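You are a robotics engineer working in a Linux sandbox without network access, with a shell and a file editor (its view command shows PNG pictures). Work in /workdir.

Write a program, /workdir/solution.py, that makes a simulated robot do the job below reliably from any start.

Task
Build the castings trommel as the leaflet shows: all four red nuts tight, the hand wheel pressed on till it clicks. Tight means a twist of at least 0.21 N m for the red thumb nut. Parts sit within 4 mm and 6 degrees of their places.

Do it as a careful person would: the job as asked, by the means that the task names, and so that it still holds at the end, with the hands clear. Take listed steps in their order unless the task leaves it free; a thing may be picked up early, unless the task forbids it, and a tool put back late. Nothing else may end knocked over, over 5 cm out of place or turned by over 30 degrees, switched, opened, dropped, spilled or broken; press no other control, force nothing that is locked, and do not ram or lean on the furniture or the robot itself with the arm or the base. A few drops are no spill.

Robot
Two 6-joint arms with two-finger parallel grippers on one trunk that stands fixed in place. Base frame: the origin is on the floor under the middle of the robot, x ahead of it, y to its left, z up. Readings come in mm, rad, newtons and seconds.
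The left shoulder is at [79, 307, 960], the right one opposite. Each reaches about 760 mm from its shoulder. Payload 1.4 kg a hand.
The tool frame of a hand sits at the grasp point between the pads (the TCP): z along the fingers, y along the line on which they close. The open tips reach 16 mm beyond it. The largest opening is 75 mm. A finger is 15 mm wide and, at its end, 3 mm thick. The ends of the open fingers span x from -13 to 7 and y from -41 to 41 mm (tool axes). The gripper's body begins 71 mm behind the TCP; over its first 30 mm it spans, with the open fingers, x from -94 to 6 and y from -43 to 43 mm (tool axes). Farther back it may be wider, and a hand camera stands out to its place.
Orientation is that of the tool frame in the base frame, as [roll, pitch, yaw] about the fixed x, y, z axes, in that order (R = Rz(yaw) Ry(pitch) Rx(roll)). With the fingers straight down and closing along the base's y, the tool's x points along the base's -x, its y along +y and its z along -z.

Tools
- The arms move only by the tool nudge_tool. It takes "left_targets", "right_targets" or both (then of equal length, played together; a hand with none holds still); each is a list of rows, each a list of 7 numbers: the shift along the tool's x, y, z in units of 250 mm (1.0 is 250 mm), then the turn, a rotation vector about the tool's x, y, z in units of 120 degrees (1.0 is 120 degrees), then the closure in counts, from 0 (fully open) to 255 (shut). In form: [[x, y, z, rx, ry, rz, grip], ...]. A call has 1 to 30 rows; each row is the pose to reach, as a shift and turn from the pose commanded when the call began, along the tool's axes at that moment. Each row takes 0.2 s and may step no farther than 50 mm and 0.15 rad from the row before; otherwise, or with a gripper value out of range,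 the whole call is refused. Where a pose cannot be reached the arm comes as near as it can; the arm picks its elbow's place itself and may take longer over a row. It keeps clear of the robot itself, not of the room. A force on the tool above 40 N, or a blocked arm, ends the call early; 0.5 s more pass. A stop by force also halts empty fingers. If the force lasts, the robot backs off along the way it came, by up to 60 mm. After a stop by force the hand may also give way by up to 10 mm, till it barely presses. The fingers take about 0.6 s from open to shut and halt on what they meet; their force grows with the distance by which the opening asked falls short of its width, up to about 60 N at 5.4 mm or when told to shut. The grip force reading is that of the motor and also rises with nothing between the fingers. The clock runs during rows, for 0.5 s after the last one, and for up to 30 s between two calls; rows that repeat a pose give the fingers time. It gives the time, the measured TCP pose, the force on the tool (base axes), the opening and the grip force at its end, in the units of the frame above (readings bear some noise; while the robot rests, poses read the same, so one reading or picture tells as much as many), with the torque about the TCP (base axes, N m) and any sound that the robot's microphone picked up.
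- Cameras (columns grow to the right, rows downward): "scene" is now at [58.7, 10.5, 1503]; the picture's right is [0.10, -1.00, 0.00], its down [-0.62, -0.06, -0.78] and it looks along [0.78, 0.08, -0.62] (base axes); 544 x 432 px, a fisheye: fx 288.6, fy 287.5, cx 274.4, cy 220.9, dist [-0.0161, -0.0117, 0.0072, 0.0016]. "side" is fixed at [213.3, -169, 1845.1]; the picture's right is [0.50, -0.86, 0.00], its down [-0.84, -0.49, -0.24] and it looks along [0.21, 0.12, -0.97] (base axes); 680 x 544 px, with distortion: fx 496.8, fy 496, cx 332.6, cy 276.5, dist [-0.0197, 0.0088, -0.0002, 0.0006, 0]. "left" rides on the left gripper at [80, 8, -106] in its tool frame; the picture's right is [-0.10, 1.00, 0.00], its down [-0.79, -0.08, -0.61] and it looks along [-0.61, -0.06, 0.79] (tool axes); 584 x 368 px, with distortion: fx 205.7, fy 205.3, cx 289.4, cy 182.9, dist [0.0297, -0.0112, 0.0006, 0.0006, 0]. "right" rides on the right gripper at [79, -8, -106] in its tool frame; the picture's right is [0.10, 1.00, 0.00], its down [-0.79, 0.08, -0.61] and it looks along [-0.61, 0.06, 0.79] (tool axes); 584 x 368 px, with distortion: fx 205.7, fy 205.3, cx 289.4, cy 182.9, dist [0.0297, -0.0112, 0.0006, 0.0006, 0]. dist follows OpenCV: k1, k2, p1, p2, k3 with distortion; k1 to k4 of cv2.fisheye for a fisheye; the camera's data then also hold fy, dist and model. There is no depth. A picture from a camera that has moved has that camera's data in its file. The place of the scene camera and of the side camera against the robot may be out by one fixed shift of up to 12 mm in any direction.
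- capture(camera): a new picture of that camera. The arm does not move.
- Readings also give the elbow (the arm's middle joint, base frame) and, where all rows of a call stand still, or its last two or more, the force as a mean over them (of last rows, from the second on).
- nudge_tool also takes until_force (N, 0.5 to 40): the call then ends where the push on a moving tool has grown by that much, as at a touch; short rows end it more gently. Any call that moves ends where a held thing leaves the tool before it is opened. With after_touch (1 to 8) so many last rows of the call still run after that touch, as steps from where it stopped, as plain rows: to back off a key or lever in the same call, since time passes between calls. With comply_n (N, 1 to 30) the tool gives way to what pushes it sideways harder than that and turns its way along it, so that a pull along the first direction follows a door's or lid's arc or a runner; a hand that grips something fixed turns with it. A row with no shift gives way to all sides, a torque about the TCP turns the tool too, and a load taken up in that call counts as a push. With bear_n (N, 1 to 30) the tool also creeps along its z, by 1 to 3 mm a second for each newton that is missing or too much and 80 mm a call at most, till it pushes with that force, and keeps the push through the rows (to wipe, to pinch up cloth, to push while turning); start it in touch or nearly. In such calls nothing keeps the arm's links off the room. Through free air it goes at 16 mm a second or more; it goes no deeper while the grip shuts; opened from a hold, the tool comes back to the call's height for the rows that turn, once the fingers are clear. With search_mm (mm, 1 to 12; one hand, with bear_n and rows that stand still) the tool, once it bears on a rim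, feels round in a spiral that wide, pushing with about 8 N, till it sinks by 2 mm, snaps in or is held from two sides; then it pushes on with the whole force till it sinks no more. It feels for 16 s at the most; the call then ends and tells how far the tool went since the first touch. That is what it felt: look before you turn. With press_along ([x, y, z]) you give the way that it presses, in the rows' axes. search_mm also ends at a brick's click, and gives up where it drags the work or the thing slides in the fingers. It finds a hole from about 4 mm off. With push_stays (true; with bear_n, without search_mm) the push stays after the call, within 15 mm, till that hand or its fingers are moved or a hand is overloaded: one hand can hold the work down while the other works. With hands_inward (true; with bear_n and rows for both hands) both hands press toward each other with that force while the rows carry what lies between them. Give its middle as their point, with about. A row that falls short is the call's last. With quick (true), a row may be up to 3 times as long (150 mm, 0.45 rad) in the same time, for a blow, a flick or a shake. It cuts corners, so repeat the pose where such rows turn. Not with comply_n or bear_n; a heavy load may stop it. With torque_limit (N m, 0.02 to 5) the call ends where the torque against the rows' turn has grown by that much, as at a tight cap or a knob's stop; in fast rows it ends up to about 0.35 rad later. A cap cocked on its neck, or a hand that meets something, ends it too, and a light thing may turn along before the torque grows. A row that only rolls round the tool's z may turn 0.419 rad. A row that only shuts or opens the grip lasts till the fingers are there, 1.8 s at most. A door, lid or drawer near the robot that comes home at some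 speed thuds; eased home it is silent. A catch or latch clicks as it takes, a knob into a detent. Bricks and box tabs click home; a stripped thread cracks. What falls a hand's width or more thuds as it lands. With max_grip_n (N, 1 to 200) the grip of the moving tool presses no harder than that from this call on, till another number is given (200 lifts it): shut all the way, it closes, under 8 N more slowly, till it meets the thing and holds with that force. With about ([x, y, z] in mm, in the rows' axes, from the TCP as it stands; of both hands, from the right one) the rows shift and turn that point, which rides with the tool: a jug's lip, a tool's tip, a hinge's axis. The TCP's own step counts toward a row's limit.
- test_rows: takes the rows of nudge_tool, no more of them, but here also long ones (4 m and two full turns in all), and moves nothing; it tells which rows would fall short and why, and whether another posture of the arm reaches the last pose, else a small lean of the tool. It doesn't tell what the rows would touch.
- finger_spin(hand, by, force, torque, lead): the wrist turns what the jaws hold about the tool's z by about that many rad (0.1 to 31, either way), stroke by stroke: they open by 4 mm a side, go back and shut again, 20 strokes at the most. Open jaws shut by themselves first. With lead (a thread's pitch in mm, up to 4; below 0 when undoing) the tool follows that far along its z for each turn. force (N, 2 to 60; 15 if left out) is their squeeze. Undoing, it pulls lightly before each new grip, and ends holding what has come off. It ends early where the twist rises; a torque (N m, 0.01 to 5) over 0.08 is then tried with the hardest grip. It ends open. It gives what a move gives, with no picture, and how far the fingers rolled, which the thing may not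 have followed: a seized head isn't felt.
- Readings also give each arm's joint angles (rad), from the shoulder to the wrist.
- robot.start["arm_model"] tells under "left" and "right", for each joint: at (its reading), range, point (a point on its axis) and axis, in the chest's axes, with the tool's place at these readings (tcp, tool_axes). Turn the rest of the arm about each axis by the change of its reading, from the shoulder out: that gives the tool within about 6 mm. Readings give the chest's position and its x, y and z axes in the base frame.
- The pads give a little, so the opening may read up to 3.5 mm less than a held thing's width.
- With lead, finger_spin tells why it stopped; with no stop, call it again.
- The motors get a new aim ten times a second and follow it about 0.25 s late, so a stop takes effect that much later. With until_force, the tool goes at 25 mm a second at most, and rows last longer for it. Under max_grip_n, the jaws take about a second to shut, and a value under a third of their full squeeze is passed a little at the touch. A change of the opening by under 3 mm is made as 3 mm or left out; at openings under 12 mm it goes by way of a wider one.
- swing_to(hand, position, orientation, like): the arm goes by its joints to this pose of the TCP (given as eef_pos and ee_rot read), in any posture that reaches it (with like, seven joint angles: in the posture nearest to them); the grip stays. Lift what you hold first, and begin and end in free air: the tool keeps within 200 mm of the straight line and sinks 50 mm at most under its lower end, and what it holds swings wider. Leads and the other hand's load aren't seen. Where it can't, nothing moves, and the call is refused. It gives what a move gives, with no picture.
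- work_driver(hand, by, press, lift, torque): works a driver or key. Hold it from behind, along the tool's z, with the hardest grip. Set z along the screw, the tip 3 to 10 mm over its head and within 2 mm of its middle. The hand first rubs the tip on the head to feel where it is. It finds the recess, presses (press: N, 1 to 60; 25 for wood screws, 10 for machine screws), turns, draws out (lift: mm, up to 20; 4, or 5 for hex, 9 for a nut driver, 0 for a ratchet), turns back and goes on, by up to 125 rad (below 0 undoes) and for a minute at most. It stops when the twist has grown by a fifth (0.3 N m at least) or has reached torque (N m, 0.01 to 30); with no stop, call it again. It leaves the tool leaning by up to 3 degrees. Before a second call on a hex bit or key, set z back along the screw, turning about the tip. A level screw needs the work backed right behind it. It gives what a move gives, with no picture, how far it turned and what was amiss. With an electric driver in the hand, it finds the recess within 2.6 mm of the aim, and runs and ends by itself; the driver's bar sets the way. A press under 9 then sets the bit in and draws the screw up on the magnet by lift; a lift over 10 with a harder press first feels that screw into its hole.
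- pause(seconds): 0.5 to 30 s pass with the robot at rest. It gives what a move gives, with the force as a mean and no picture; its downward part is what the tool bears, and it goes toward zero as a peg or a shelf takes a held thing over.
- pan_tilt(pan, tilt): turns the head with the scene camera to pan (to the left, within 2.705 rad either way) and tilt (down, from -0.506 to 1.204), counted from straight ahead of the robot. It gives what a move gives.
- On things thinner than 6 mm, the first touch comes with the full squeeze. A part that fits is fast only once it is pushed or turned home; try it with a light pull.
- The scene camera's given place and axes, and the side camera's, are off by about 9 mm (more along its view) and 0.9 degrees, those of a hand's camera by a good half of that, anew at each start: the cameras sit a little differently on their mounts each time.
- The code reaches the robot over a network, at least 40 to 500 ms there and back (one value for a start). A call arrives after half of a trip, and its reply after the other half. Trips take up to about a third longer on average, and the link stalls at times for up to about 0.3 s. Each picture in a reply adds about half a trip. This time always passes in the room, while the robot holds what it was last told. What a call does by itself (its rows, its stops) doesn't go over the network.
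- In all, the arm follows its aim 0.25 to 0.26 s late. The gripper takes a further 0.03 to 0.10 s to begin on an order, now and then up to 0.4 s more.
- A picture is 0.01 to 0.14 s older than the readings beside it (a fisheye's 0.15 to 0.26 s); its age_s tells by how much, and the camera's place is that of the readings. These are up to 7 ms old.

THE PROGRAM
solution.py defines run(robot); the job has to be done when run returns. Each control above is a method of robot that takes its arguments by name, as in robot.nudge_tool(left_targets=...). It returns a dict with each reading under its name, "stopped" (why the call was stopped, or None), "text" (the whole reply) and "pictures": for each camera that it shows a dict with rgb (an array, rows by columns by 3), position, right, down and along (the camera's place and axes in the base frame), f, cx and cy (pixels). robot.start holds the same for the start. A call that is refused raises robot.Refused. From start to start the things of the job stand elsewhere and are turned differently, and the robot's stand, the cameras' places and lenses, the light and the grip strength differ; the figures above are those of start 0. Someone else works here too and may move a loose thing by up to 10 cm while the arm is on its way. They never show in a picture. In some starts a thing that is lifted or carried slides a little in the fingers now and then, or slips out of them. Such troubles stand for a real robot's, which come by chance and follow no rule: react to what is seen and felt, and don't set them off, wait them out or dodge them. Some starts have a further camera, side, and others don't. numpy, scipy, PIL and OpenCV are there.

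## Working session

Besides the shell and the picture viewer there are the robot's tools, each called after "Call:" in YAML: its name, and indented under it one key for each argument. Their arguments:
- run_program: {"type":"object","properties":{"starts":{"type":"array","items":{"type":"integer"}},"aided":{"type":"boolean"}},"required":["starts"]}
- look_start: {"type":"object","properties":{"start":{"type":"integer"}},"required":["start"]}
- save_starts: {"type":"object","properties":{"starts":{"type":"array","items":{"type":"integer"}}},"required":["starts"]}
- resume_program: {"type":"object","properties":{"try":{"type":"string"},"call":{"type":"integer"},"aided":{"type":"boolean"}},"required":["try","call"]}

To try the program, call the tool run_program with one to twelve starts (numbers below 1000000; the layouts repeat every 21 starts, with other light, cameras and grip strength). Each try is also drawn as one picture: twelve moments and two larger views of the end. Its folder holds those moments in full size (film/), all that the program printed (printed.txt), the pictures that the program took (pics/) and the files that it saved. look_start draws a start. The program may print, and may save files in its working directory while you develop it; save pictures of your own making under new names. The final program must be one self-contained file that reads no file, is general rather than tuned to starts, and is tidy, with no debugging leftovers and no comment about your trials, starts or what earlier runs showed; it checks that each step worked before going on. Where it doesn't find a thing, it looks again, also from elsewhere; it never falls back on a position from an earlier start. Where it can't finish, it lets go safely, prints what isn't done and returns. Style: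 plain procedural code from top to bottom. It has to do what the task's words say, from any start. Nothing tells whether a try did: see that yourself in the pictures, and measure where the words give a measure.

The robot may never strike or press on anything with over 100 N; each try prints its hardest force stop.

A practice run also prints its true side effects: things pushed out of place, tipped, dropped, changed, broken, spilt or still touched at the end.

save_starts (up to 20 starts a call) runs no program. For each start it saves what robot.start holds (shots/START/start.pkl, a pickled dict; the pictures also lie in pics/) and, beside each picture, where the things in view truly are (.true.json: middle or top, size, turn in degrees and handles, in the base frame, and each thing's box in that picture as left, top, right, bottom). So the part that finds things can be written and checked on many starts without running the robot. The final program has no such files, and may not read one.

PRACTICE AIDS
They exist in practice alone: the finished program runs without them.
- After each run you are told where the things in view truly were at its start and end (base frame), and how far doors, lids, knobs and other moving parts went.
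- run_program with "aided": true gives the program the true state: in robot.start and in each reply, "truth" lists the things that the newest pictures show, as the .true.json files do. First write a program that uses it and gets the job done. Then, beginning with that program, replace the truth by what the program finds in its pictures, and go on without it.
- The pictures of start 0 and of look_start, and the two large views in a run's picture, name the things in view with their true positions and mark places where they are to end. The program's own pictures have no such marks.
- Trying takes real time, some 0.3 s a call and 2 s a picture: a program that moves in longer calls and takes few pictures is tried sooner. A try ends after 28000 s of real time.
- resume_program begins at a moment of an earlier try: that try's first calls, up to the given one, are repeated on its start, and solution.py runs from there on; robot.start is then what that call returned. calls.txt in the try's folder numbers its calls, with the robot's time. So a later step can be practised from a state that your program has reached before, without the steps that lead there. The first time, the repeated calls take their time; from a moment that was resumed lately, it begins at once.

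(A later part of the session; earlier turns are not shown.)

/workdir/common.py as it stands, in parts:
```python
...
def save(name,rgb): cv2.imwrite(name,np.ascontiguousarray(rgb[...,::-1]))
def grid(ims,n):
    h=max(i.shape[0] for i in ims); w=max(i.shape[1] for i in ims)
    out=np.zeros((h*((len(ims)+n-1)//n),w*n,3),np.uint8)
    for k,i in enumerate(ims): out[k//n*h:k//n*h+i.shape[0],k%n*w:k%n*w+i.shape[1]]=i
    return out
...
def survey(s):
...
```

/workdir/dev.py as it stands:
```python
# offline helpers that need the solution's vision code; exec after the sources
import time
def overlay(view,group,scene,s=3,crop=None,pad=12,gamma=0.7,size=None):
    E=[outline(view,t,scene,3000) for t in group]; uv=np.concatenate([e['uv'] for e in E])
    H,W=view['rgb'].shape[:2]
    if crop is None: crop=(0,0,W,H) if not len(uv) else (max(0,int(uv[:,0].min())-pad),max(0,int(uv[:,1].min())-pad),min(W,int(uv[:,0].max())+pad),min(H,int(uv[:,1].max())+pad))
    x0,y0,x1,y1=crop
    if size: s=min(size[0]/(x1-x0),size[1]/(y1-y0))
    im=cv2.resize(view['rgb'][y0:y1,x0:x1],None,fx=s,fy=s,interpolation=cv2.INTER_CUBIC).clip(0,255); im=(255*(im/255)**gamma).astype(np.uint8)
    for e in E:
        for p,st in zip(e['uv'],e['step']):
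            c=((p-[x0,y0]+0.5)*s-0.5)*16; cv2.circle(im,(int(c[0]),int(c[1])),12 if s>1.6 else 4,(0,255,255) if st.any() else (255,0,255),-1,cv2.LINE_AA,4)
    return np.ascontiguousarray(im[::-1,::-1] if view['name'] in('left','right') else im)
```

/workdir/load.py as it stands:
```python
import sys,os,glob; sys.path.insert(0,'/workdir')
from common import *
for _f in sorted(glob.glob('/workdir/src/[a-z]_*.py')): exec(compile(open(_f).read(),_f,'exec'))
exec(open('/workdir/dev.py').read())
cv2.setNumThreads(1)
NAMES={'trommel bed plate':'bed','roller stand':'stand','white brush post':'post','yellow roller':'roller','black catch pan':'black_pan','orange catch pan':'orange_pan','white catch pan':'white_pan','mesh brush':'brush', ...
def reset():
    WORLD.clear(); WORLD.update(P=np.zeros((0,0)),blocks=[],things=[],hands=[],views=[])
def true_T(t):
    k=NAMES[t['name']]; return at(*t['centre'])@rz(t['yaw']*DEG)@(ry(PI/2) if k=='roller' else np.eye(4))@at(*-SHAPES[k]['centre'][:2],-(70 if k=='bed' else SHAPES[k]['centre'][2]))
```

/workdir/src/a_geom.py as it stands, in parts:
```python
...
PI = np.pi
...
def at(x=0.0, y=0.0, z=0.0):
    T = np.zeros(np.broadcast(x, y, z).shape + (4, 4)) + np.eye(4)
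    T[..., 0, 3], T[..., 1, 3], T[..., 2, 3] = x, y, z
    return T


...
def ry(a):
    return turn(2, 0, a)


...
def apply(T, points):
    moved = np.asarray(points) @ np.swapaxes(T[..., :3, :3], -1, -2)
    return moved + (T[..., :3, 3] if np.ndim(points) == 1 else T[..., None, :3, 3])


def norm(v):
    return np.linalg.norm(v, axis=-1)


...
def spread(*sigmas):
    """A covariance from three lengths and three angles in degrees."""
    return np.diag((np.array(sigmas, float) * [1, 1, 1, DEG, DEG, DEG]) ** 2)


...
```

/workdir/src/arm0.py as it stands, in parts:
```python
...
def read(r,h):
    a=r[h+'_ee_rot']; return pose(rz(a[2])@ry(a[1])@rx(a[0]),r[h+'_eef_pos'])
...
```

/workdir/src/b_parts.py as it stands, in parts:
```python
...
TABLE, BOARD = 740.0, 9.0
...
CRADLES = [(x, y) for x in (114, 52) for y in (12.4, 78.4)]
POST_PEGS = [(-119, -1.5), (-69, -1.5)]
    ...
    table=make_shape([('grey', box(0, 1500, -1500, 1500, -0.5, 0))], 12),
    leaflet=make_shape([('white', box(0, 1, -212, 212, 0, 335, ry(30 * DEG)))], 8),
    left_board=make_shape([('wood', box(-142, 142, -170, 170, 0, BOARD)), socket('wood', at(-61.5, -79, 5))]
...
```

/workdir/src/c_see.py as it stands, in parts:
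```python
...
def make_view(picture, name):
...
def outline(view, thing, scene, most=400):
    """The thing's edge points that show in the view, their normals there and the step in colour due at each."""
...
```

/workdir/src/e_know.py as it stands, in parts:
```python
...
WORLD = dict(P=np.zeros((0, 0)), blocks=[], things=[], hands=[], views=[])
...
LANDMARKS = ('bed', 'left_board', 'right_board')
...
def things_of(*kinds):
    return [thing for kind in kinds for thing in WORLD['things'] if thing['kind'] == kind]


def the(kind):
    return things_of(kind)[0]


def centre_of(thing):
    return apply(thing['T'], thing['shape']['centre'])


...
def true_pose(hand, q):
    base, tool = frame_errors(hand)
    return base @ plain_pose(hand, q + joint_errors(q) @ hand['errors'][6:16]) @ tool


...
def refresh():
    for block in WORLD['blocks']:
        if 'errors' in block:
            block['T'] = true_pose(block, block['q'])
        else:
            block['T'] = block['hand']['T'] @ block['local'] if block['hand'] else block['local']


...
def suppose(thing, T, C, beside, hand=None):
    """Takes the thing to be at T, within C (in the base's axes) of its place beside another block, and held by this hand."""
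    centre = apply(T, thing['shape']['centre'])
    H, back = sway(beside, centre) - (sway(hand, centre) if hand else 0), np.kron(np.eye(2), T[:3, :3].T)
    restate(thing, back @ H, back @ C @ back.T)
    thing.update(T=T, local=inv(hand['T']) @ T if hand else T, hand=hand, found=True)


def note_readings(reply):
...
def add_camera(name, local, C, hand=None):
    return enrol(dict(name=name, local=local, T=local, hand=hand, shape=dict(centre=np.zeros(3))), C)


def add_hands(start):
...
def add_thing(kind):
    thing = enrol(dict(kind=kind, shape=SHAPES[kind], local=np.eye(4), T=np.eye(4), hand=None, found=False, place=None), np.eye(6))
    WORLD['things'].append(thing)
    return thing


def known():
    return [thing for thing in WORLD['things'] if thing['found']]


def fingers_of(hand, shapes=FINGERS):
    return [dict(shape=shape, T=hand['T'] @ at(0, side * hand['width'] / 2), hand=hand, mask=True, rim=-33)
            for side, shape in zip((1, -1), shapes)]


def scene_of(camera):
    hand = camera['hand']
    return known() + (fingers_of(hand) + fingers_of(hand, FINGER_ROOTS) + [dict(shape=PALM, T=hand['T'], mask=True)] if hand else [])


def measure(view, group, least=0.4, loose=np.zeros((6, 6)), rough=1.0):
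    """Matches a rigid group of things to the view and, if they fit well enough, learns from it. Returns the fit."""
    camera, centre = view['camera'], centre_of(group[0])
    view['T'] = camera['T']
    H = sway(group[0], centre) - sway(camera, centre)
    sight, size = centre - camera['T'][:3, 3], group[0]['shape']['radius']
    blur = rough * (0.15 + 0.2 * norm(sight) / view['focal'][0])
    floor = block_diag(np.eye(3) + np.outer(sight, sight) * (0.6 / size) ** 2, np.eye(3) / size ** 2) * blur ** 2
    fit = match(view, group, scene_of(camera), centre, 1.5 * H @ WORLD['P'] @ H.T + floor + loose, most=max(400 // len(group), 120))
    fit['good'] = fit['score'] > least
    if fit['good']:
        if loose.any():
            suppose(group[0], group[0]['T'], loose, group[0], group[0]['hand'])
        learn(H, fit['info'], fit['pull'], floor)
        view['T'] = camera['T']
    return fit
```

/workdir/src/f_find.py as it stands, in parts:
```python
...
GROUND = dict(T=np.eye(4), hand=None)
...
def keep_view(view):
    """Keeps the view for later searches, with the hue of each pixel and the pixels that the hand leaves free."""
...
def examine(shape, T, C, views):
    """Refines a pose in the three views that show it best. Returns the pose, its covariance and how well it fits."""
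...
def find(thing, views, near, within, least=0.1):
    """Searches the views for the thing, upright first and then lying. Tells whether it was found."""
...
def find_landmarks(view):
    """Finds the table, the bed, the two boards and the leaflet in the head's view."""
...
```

```bash
cd /workdir && sed -i 's/box(0, 1, -212, 212, 0, 335, ry(30 \* DEG))/box(0, 1, -210, 210, 0, 303, ry(23 * DEG))/' src/b_parts.py && cat >> src/f_find.py <<'EOF'


def take_in(picture, camera):
    """Learns from a picture how its camera sits, by the fingers and the landmarks. Returns the view."""
    view, hand = dict(make_view(picture, camera['name']), camera=camera), camera['hand']
    view['T'], view['notes'] = camera['T'], []
    if hand and not hand['holds'] and hand['width'] > 20 and hand.setdefault('checks', 0) < 6:
        view['notes'].append(measure(view, fingers_of(hand), 0.3, rough=3)['score'])
        hand['checks'] += 1
    marks = [thing for thing in things_of(*LANDMARKS) if thing['found']]
    if marks:
        view['notes'].append(measure(view, marks, 0.25, rough=8)['score'])
    for thing in marks:
        view['notes'].append(measure(view, [thing], 0.3, rough=2)['score'])
    return view


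def search_area(thing):
    """Where to look for a part that has not been seen yet: x, y and yaw, and how far about them."""
    k = next(k for k, other in enumerate(things_of(thing['kind'])) if other is thing)
    if thing['kind'] == 'roller':
        return the('left_board')['T'] @ at(*CRADLES[k], 29) @ ry(PI / 2)
    if thing['kind'] == 'post':
        return the('right_board')['T'] @ at(*POST_PEGS[k], BOARD)
EOF
cat > tmp/t3.py <<'EOF'
exec(open('/workdir/load.py').read())
import sys
KINDS=['table','leaflet','bed','left_board','right_board']
PARTS=['drum','orange_pan','black_pan','wheel','brush']+['roller']*4+['nut']*4+['post']*2+['white_pan','hopper','stand','stand']
for s in map(int,sys.argv[1:]):
    reset(); V,tr=survey(s); t0=time.time()
    add_hands(V[0][2])
    for k in KINDS+PARTS: add_thing(k)
    v=make_view(V[0][1],'scene'); cam=v['camera']=add_camera('scene',v['given'],spread(7,7,10,.6,.6,.6))
    find_landmarks(v)
    for t in things_of(*LANDMARKS): measure(v,[t],0.25,rough=2)
    H={h['name']:h for h in WORLD['hands']}
    for c,p,r in V[1:]:
        note_readings(r); w=take_in(p,H[c]['camera']); keep_view(w); w['anchor']=the(c+'_board'); w['local']=inv(w['anchor']['T'])@w['T']
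        if s==0: print(c,np.array(w['notes']))
    v['T']=cam['T']
    for w in WORLD['views'][1:]: w['T']=w['anchor']['T']@w['local']
    t1=time.time(); out=[]
    front=the('table')['T'][0,3]
    for t in WORLD['things'][5:]:
        T=search_area(t)
        if T is not None:
            T,C,sc=examine(t['shape'],T,spread(2,2,1,2,2,2),WORLD['views']); suppose(t,T,C+spread(1,1,1,1,1,1),GROUND); t['results']=[(sc,)]
        else: find(t,WORLD['views'],(front+265,50,0),(275,670,PI))
        cs=[np.array(x['centre']) for x in tr if NAMES.get(x['name'])==t['kind']]
        P=apply(t['T'],t['shape']['corners']); c=(P.min(0)+P.max(0))/2
        e=min([min(norm(c-x),norm(centre_of(t)-x)) for x in cs]) if cs else -1
        out.append('%s %s e%.0f'%(t['kind'][:6],','.join('%.0f'%(100*x) for x in sorted([r[0] for r in t['results']])[::-1][:2]),e))
    print(s,'%.1fs %.1fs'%(t1-t0,time.time()-t1),' | '.join(out),flush=True)
    vs=WORLD['views']; parts=[t for t in known() if t['kind'] in PARTS]
    save('tmp/f%d.png'%s,grid([overlay(vs[0],parts,known(),s=1.3,crop=(50,90,500,330))]+[overlay(vs[k],parts,known(),s=1) for k in (2,6)],3))
EOF
export OMP_NUM_THREADS=1 OPENBLAS_NUM_THREADS=1; (python3 tmp/t3.py 0 1 2 3 4 5 6 7 8 9 10 > tmp/o1.txt 2>&1 &  python3 tmp/t3.py 11 12 13 14 15 16 17 18 19 20 > tmp/o2.txt 2>&1; wait); cat tmp/o1.txt tmp/o2.txt
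```

```text
left [0.   0.52 0.6  0.52 0.49]
left [0.   0.35 0.61 0.38 0.47]
left [0.   0.39 0.   0.34 0.  ]
left [0.   0.46 0.57 0.5  0.5 ]
right [0.   0.41 0.48 0.44 0.38]
right [0.   0.35 0.53 0.39 0.41]
right [0.   0.37 0.   0.   0.37]
right [0.   0.45 0.55 0.43 0.35]
0 5.0s 24.9s drum 12,12 e10 | orange 37,28 e8 | black_ 37,33 e12 | wheel 44,44 e-1 | brush 38,23 e9 | roller 49 e8 | roller 50 e8 | roller 48 e7 | roller 51 e7 | nut 45,45 e70 | nut 44,44 e9 | nut 44,39 e203 | nut 41,30 e203 | post 39 e9 | post 40 e8 | white_ 34,32 e14 | hopper 31,30 e10 | stand 22,13 e530 | stand 26,15 e110
1 5.3s 21.3s drum 35,32 e13 | orange 40,31 e15 | black_ 37,35 e13 | wheel 43,42 e-1 | brush 52,42 e14 | roller 50 e13 | roller 48 e13 | roller 55 e14 | roller 45 e14 | nut 45,44 e231 | nut 45,44 e119 | nut 44,41 e13 | nut 41,35 e85 | post 58 e14 | post 45 e14 | white_ 39,25 e14 | hopper 33,31 e13 | stand 23,17 e13 | stand 12,10 e582
2 5.7s 28.3s drum 37,36 e2 | orange 43,34 e13 | black_ 37,27 e14 | wheel 30,15 e-1 | brush 34,31 e13 | roller 53 e6 | roller 55 e7 | roller 61 e5 | roller 54 e5 | nut 49,48 e12 | nut 47,46 e161 | nut 48,44 e109 | nut 45 e86 | post 57 e12 | post 43 e13 | white_ 32,20 e12 | hopper 16,14 e689 | stand 18,18 e111 | stand 21,18 e90
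3 5.5s 26.8s drum 37,36 e16 | orange 46,39 e17 | black_ 35,28 e17 | wheel 45,44 e-1 | brush 35,28 e16 | roller 53 e17 | roller 46 e16 | roller 47 e18 | roller 47 e17 | nut 49,45 e40 | nut 45,44 e17 | nut 44,39 e223 | nut 40,29 e200 | post 45 e15 | post 41 e16 | white_ 32,21 e18 | hopper 18,17 e383 | stand 17,17 e921 | stand 17,16 e103
4 5.8s 31.5s drum 40,40 e7 | orange 40,32 e13 | black_ 36,31 e13 | wheel 35,35 e-1 | brush 32,28 e13 | roller 59 e9 | roller 58 e8 | roller 62 e9 | roller 59 e8 | nut 45,45 e11 | nut 46,42 e69 | nut 42,39 e206 | nut 25,21 e199 | post 55 e10 | post 47 e10 | white_ 31,30 e746 | hopper 16,16 e166 | stand 12,12 e522 | stand 18,12 e10
5 6.0s 24.2s drum 34,34 e17 | orange 37,28 e14 | black_ 41,33 e16 | wheel 45,45 e-1 | brush 53,35 e13 | roller 60 e15 | roller 62 e15 | roller 64 e16 | roller 57 e15 | nut 46,45 e12 | nut 45,42 e274 | nut 41,36 e143 | nut 32,27 e59 | post 55 e14 | post 40 e14 | white_ 47,26 e15 | hopper 38,17 e18 | stand 19,12 e416 | stand 19,18 e71
6 5.9s 29.3s drum 36,36 e3 | orange 39,29 e2 | black_ 31,28 e3 | wheel 43,43 e-1 | brush 47,35 e2 | roller 52 e3 | roller 45 e3 | roller 51 e3 | roller 52 e3 | nut 48,48 e87 | nut 47,47 e1 | nut 45,38 e128 | nut 40,32 e125 | post 46 e2 | post 47 e2 | white_ 33,28 e3 | hopper 33,29 e2 | stand 16,15 e11 | stand 18,15 e33
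7 5.4s 25.0s drum 35,34 e13 | orange 35,31 e9 | black_ 37,28 e7 | wheel 41,41 e-1 | brush 33,30 e8 | roller 45 e12 | roller 44 e13 | roller 44 e13 | roller 44 e13 | nut 47,44 e9 | nut 44,43 e277 | nut 43,38 e101 | nut 35,33 e133 | post 41 e9 | post 40 e9 | white_ 32,14 e9 | hopper 15,13 e487 | stand 14,11 e613 | stand 25,16 e71
8 5.6s 27.3s drum 43,43 e6 | orange 44,32 e7 | black_ 37,34 e9 | wheel 41,40 e-1 | brush 35,32 e9 | roller 50 e6 | roller 51 e6 | roller 60 e6 | roller 56 e6 | nut 41,39 e9 | nut 38,37 e270 | nut 37,27 e212 | nut 23,21 e218 | post 41 e7 | post 44 e7 | white_ 34,32 e728 | hopper 32,29 e6 | stand 19,18 e49 | stand 15,12 e683
9 5.7s 26.0s drum 41,41 e3 | orange 43,34 e14 | black_ 40,34 e16 | wheel 36,36 e-1 | brush 39,34 e14 | roller 52 e6 | roller 51 e5 | roller 59 e6 | roller 54 e5 | nut 52,49 e12 | nut 50,49 e310 | nut 48,46 e246 | nut 46,36 e85 | post 49 e12 | post 41 e12 | white_ 34,24 e14 | hopper 19,16 e483 | stand 24,12 e78 | stand 16,12 e251
10 5.4s 32.0s drum 40,40 e13 | orange 41,30 e13 | black_ 43,35 e13 | wheel 28,27 e-1 | brush 28,27 e21 | roller 55 e13 | roller 55 e13 | roller 57 e13 | roller 51 e14 | nut 46,43 e57 | nut 41,41 e228 | nut 43,32 e12 | nut 26,20 e227 | post 51 e14 | post 44 e15 | white_ 36,35 e845 | hopper 12,12 e209 | stand 28,20 e13 | stand 17,16 e122
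11 5.2s 26.4s drum 37,37 e12 | orange 37,27 e6 | black_ 41,34 e6 | wheel 38,38 e-1 | brush 53,46 e9 | roller 55 e10 | roller 54 e10 | roller 55 e11 | roller 52 e11 | nut 48,47 e271 | nut 47,46 e255 | nut 46,30 e7 | nut 28,21 e192 | post 59 e8 | post 54 e8 | white_ 42,25 e8 | hopper 39,17 e12 | stand 14,12 e354 | stand 11,11 e333
12 5.5s 23.2s drum 31,31 e10 | orange 34,29 e10 | black_ 45,34 e10 | wheel 44,44 e-1 | brush 37,25 e13 | roller 47 e9 | roller 47 e10 | roller 54 e9 | roller 52 e9 | nut 47,45 e269 | nut 46,45 e163 | nut 44,42 e224 | nut 42,38 e10 | post 56 e10 | post 46 e10 | white_ 37,32 e8 | hopper 33,17 e9 | stand 22,16 e13 | stand 12,12 e547
13 5.6s 21.9s drum 36,35 e14 | orange 43,39 e13 | black_ 38,36 e15 | wheel 39,39 e-1 | brush 31,21 e15 | roller 63 e14 | roller 58 e15 | roller 63 e14 | roller 63 e16 | nut 49,48 e13 | nut 50,47 e37 | nut 45,35 e68 | nut 37,28 e290 | post 41 e13 | post 41 e13 | white_ 32,25 e16 | hopper 35,32 e15 | stand 23,22 e15 | stand 24,21 e93
14 5.3s 22.2s drum 46,43 e6 | orange 44,32 e8 | black_ 35,30 e8 | wheel 38,37 e-1 | brush 33,23 e9 | roller 50 e7 | roller 51 e7 | roller 59 e6 | roller 55 e6 | nut 44,43 e127 | nut 43,41 e190 | nut 41,38 e9 | nut 37,33 e127 | post 57 e8 | post 50 e8 | white_ 38,36 e9 | hopper 35,15 e5 | stand 23,15 e113 | stand 14,10 e253
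15 5.7s 24.9s drum 39,39 e2 | orange 50,40 e7 | black_ 38,24 e8 | wheel 43,43 e-1 | brush 31,25 e7 | roller 53 e3 | roller 55 e4 | roller 53 e3 | roller 52 e3 | nut 44,42 e159 | nut 46,35 e137 | nut 34,30 e9 | nut 28,21 e273 | post 50 e6 | post 52 e6 | white_ 38,32 e7 | hopper 32,30 e2 | stand 16,15 e585 | stand 14,13 e362
16 5.4s 28.5s drum 46,42 e11 | orange 42,30 e3 | black_ 40,33 e2 | wheel 38,38 e-1 | brush 57,46 e7 | roller 55 e8 | roller 52 e7 | roller 60 e9 | roller 57 e9 | nut 50,49 e4 | nut 47,47 e250 | nut 47,42 e132 | nut 39,36 e72 | post 51 e5 | post 48 e4 | white_ 36,19 e4 | hopper 14,14 e893 | stand 23,22 e101 | stand 11,11 e325
17 5.7s 27.9s drum 36,35 e3 | orange 34,28 e7 | black_ 39,32 e7 | wheel 49,48 e-1 | brush 38,20 e5 | roller 54 e5 | roller 54 e5 | roller 55 e4 | roller 62 e4 | nut 48,45 e5 | nut 45,45 e170 | nut 44,42 e141 | nut 42,31 e74 | post 51 e6 | post 48 e6 | white_ 32,18 e6 | hopper 16,15 e660 | stand 18,14 e165 | stand 28,13 e4
18 5.4s 27.6s drum 26,26 e27 | orange 41,36 e10 | black_ 34,33 e10 | wheel 36,36 e-1 | brush 35,25 e12 | roller 56 e19 | roller 53 e20 | roller 63 e21 | roller 54 e20 | nut 49,46 e194 | nut 45,44 e194 | nut 44,36 e10 | nut 36,27 e194 | post 58 e13 | post 37 e12 | white_ 32,23 e8 | hopper 25,24 e20 | stand 14,12 e111 | stand 12,10 e217
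19 5.5s 28.7s drum 35,34 e9 | orange 37,31 e7 | black_ 36,29 e7 | wheel 37,36 e-1 | brush 37,19 e7 | roller 46 e9 | roller 47 e9 | roller 52 e10 | roller 54 e10 | nut 48,47 e85 | nut 45,44 e6 | nut 44,44 e178 | nut 44,31 e81 | post 50 e8 | post 39 e8 | white_ 38,36 e555 | hopper 28,14 e9 | stand 19,14 e649 | stand 13,12 e56
20 5.3s 23.1s drum 34,33 e14 | orange 45,35 e14 | black_ 40,35 e14 | wheel 38,36 e-1 | brush 45,35 e11 | roller 60 e14 | roller 54 e14 | roller 60 e14 | roller 53 e14 | nut 45,44 e238 | nut 44,41 e14 | nut 41,40 e224 | nut 40,29 e68 | post 48 e13 | post 34 e13 | white_ 39,36 e13 | hopper 37,19 e16 | stand 23,16 e96 | stand 17,12 e348
```

```bash
cd /workdir && cat > tmp/t4.py <<'EOF'
exec(open('/workdir/load.py').read())
ims=[]
for s in (0,5,12):
    reset(); V,tr=survey(s); add_hands(V[0][2]); H={h['name']:h for h in WORLD['hands']}
    for c,p,r in (V[1],V[5]):
        note_readings(r); h=H[c]; view=dict(make_view(p,c),camera=h['camera']); view['T']=h['camera']['T']
        g=fingers_of(h); sc=scene_of(h['camera'])
        print([len(outline(view,t,sc)['uv']) for t in g], [len(outline(view,t,sc)['uv']) for t in sc[:2]])
        ims.append(overlay(view,sc[:2],sc,s=1.3,crop=(0,0,584,368)))
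save('tmp/a.png',grid(ims,2))
EOF
python3 tmp/t4.py
```

```text
[0, 0] [79, 77]
[0, 0] [77, 79]
[0, 0] [79, 77]
[0, 0] [77, 79]
[0, 0] [79, 77]
[0, 0] [77, 79]
```

View /workdir/tmp/a.png

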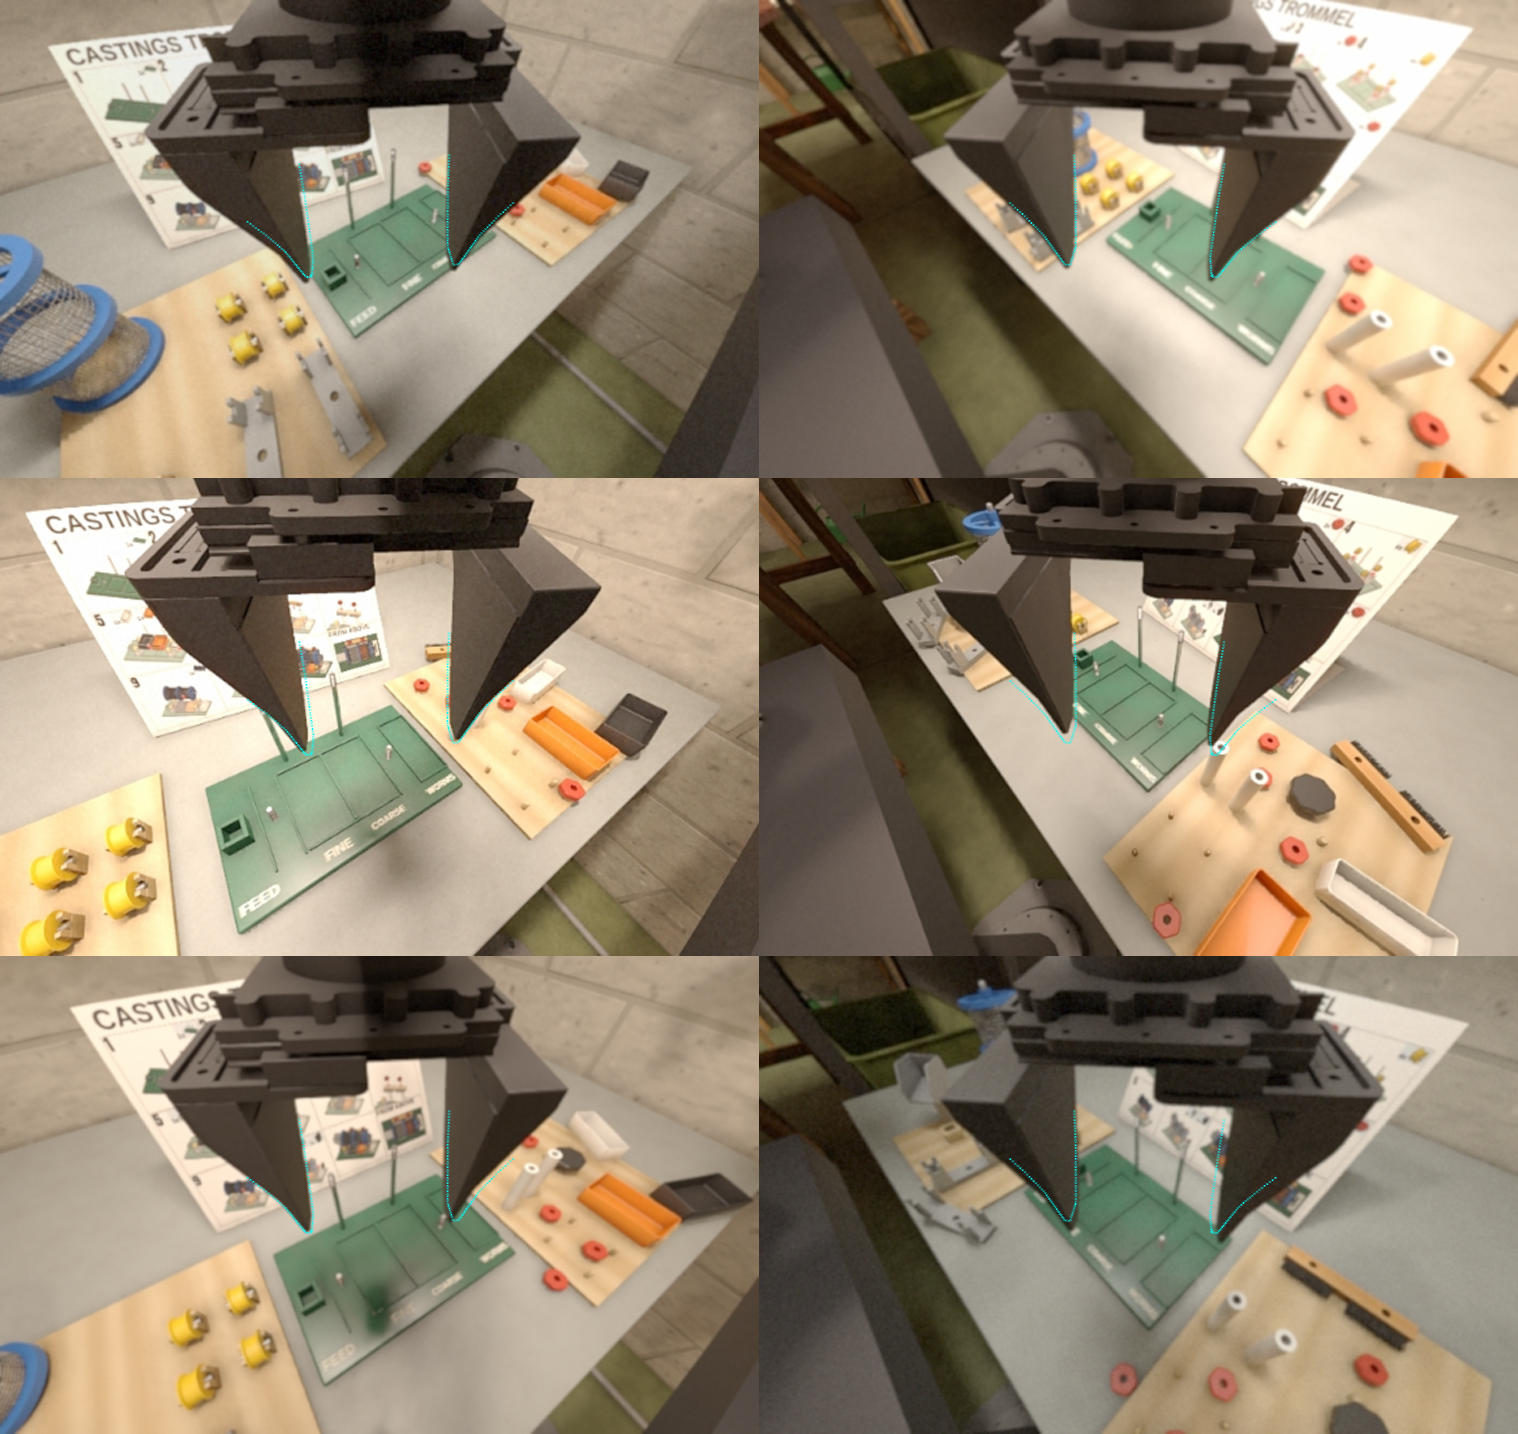

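```bash
cd /workdir && python3 - <<'EOF'
s=open('src/e_know.py').read()
s=s.replace('''            block['T'] = true_pose(block, block['q'])
''','''            block['T'] = true_pose(block, block['q'])
            block['parts'] = [dict(shape=shape, T=block['T'] @ at(0, side * block['width'] / 2), hand=block, mask=True, rim=-33)
                              for side, shape in zip((1, -1, 1, -1, 0), FINGERS + FINGER_ROOTS + [PALM])]
''')
a=s.index('def fingers_of'); b=s.index('def measure')
s=s[:a]+'''def scene_of(camera):
    return known() + (camera['hand']['parts'] if camera['hand'] else [])


'''+s[b:]
open('src/e_know.py','w').write(s)
s=open('src/f_find.py').read()
s=s.replace("fingers_of(hand)","hand['parts'][:2]")
open('src/f_find.py','w').write(s)
EOF
cat > tmp/sv.py <<'EOF'
exec(open('/workdir/load.py').read())
KINDS=['table','leaflet','bed','left_board','right_board']
PARTS=['drum','orange_pan','black_pan','wheel','brush']+['roller']*4+['nut']*4+['post']*2+['white_pan','hopper','stand','stand']
def prep(s,upto=15,fresh=False):
    f='tmp/w%d.pkl'%s
    V,tr=survey(s)
    if os.path.exists(f) and not fresh:
        reset(); WORLD.update(pickle.load(open(f,'rb'))); return tr
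    reset(); add_hands(V[0][2])
    for k in KINDS+PARTS: add_thing(k)
    v=make_view(V[0][1],'scene'); cam=v['camera']=add_camera('scene',v['given'],spread(7,7,10,.6,.6,.6))
    find_landmarks(v)
    for t in things_of(*LANDMARKS): measure(v,[t],0.25,rough=2)
    H={h['name']:h for h in WORLD['hands']}; N=[]
    for c,p,r in V[1:]:
        note_readings(r); w=take_in(p,H[c]['camera']); keep_view(w); w['anchor']=the(c+'_board'); w['local']=inv(w['anchor']['T'])@w['T']; N.append(w['notes'][0])
    b=[t for t in tr if 'bed' in t['name']][0]
    print(s,np.array(N),the('bed')['T'][:2,3]-b['centre'][:2],[h['errors'][:3] for h in H.values()])
    v['T']=cam['T']
    for w in WORLD['views'][1:]: w['T']=w['anchor']['T']@w['local']
    front=the('table')['T'][0,3]
    for t in WORLD['things'][5:5+upto]:
        T=search_area(t)
        if T is not None:
            T,C,sc=examine(t['shape'],T,spread(2,2,1,2,2,2),WORLD['views']); suppose(t,T,C+spread(1,1,1,1,1,1),GROUND); t['results']=[(sc,)]
        else: find(t,WORLD['views'],(front+265,50,0),(275,670,PI))
    for w in WORLD['views']: w['slopes']={}
    pickle.dump(WORLD,open(f,'wb')); return tr
if __name__=='__main__' and len(sys.argv)>1 and sys.argv[0].endswith('sv.py'):
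    for s in map(int,sys.argv[1:]): prep(s,fresh=True)
EOF
export OMP_NUM_THREADS=1 OPENBLAS_NUM_THREADS=1; (python3 tmp/sv.py 0 1 2 3 4 5 6 7 8 9 10 > tmp/o1.txt 2>&1 &  python3 tmp/sv.py 11 12 13 14 15 16 17 18 19 20 > tmp/o2.txt 2>&1; wait); cat tmp/o1.txt tmp/o2.txt; du -sh tmp; df -h /workdir | tail -1
```

```text
0 [0.89 0.9  0.58 0.91 0.84 0.91 0.93 0.89] [ 7.86 -3.36] [array([ 6.07, -0.55, -1.1 ]), array([19.86, -7.8 , -3.15])]
1 [0.92 0.9  0.69 0.86 0.89 0.94 0.94 0.95] [  7.94 -12.71] [array([ -0.07, -15.88,  -2.08]), array([ 16.02, -11.35,  -1.49])]
2 [0.89 0.91 0.63 0.88 0.94 0.92 0.94 0.93] [-9.41  0.64] [array([ 9.42,  2.75, -5.28]), array([-5.56, 10.85, -3.65])]
3 [0.89 0.88 0.78 0.91 0.89 0.9  0.91 0.9 ] [-1.25 15.91] [array([11.84, 19.08, -2.79]), array([-9.23, 20.28, -3.81])]
4 [0.93 0.91 0.76 0.87 0.92 0.92 0.92 0.87] [ 4.   -9.23] [array([ -6.89, -11.72,  -2.92]), array([-4.21, -6.37, -1.71])]
5 [0.92 0.9  0.72 0.87 0.91 0.91 0.93 0.92] [ 7.1  13.19] [array([ 3.88, 19.1 ,  0.01]), array([15.74, 15.31, -4.4 ])]
6 [0.85 0.91 0.53 0.87 0.91 0.92 0.94 0.87] [0.54 1.64] [array([ 6.28,  0.79, -3.12]), array([ 5.68,  8.47, -2.72])]
7 [0.89 0.83 0.61 0.91 0.9  0.92 0.94 0.94] [-10.35   2.82] [array([-7.49, -1.72, -2.38]), array([-23.34,   2.99,  -0.59])]
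8 [0.89 0.89 0.67 0.84 0.91 0.92 0.9  0.93] [ 3.71 -6.7 ] [array([ 6.73, -5.47, -4.5 ]), array([-3.94, -2.11, -2.51])]
9 [0.92 0.87 0.65 0.87 0.89 0.93 0.94 0.92] [ 8.36 -4.84] [array([ 8.95, -6.55, -1.19]), array([16.97, -9.69, -2.01])]
10 [0.9  0.91 0.64 0.9  0.89 0.94 0.94 0.94] [-13.43  -1.33] [array([-21.13,  -2.35,  -2.63]), array([-22.91,   2.27,   0.52])]
11 [0.91 0.93 0.6  0.89 0.91 0.91 0.89 0.89] [-5.51  8.04] [array([-0.87,  6.66, -1.58]), array([ 3.5 ,  5.62, -1.66])]
12 [0.92 0.88 0.69 0.92 0.86 0.88 0.93 0.92] [9.35 1.28] [array([23.38,  3.96, -1.7 ]), array([18.37,  3.52, -1.29])]
13 [0.9  0.86 0.75 0.89 0.9  0.9  0.88 0.94] [ 4.4  12.67] [array([14.17,  6.66, -1.77]), array([ 8.49,  5.47, -3.57])]
14 [0.91 0.9  0.6  0.88 0.94 0.93 0.93 0.88] [-3.38 -6.03] [array([-15.08,  -6.32,   0.61]), array([ 3.3 , -4.74, -5.47])]
15 [0.93 0.9  0.55 0.92 0.89 0.93 0.93 0.91] [-2.73 -4.03] [array([ 9.15,  0.49, -1.87]), array([-8.82, -4.25, -2.19])]
16 [0.93 0.91 0.57 0.89 0.91 0.9  0.91 0.89] [ 4.9  -2.15] [array([ 9.06,  6.37, -1.08]), array([12.15,  3.02, -1.42])]
17 [0.93 0.93 0.69 0.91 0.92 0.92 0.93 0.9 ] [-4.08  2.75] [array([-6.03,  4.21, -2.68]), array([13.91,  4.9 , -7.13])]
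18 [0.9  0.89 0.8  0.93 0.91 0.93 0.93 0.91] [16.91  2.56] [array([ 6.78,  4.28, -0.61]), array([13.27, 11.54, -3.91])]
19 [0.91 0.87 0.71 0.9  0.92 0.89 0.92 0.92] [-3.94 -7.6 ] [array([ 1.19, -7.5 , -2.77]), array([ 1.79, -7.8 , -5.31])]
20 [0.94 0.89 0.73 0.9  0.89 0.87 0.92 0.91] [ 3.62 11.85] [array([ 7.49, 11.51, -2.69]), array([ 2.83, 15.26,  3.66])]
622M	tmp
/dev/vda        252G  2.7G   79G   4% /
```

```bash
cd /workdir && python3 -c "
from common import *
ims=[cv2.imread('tmp/f%d.png'%s)[...,::-1] for s in (2,3,4,9)]
save('tmp/a.png',grid(ims,1))"
```

```text
(no output)
```

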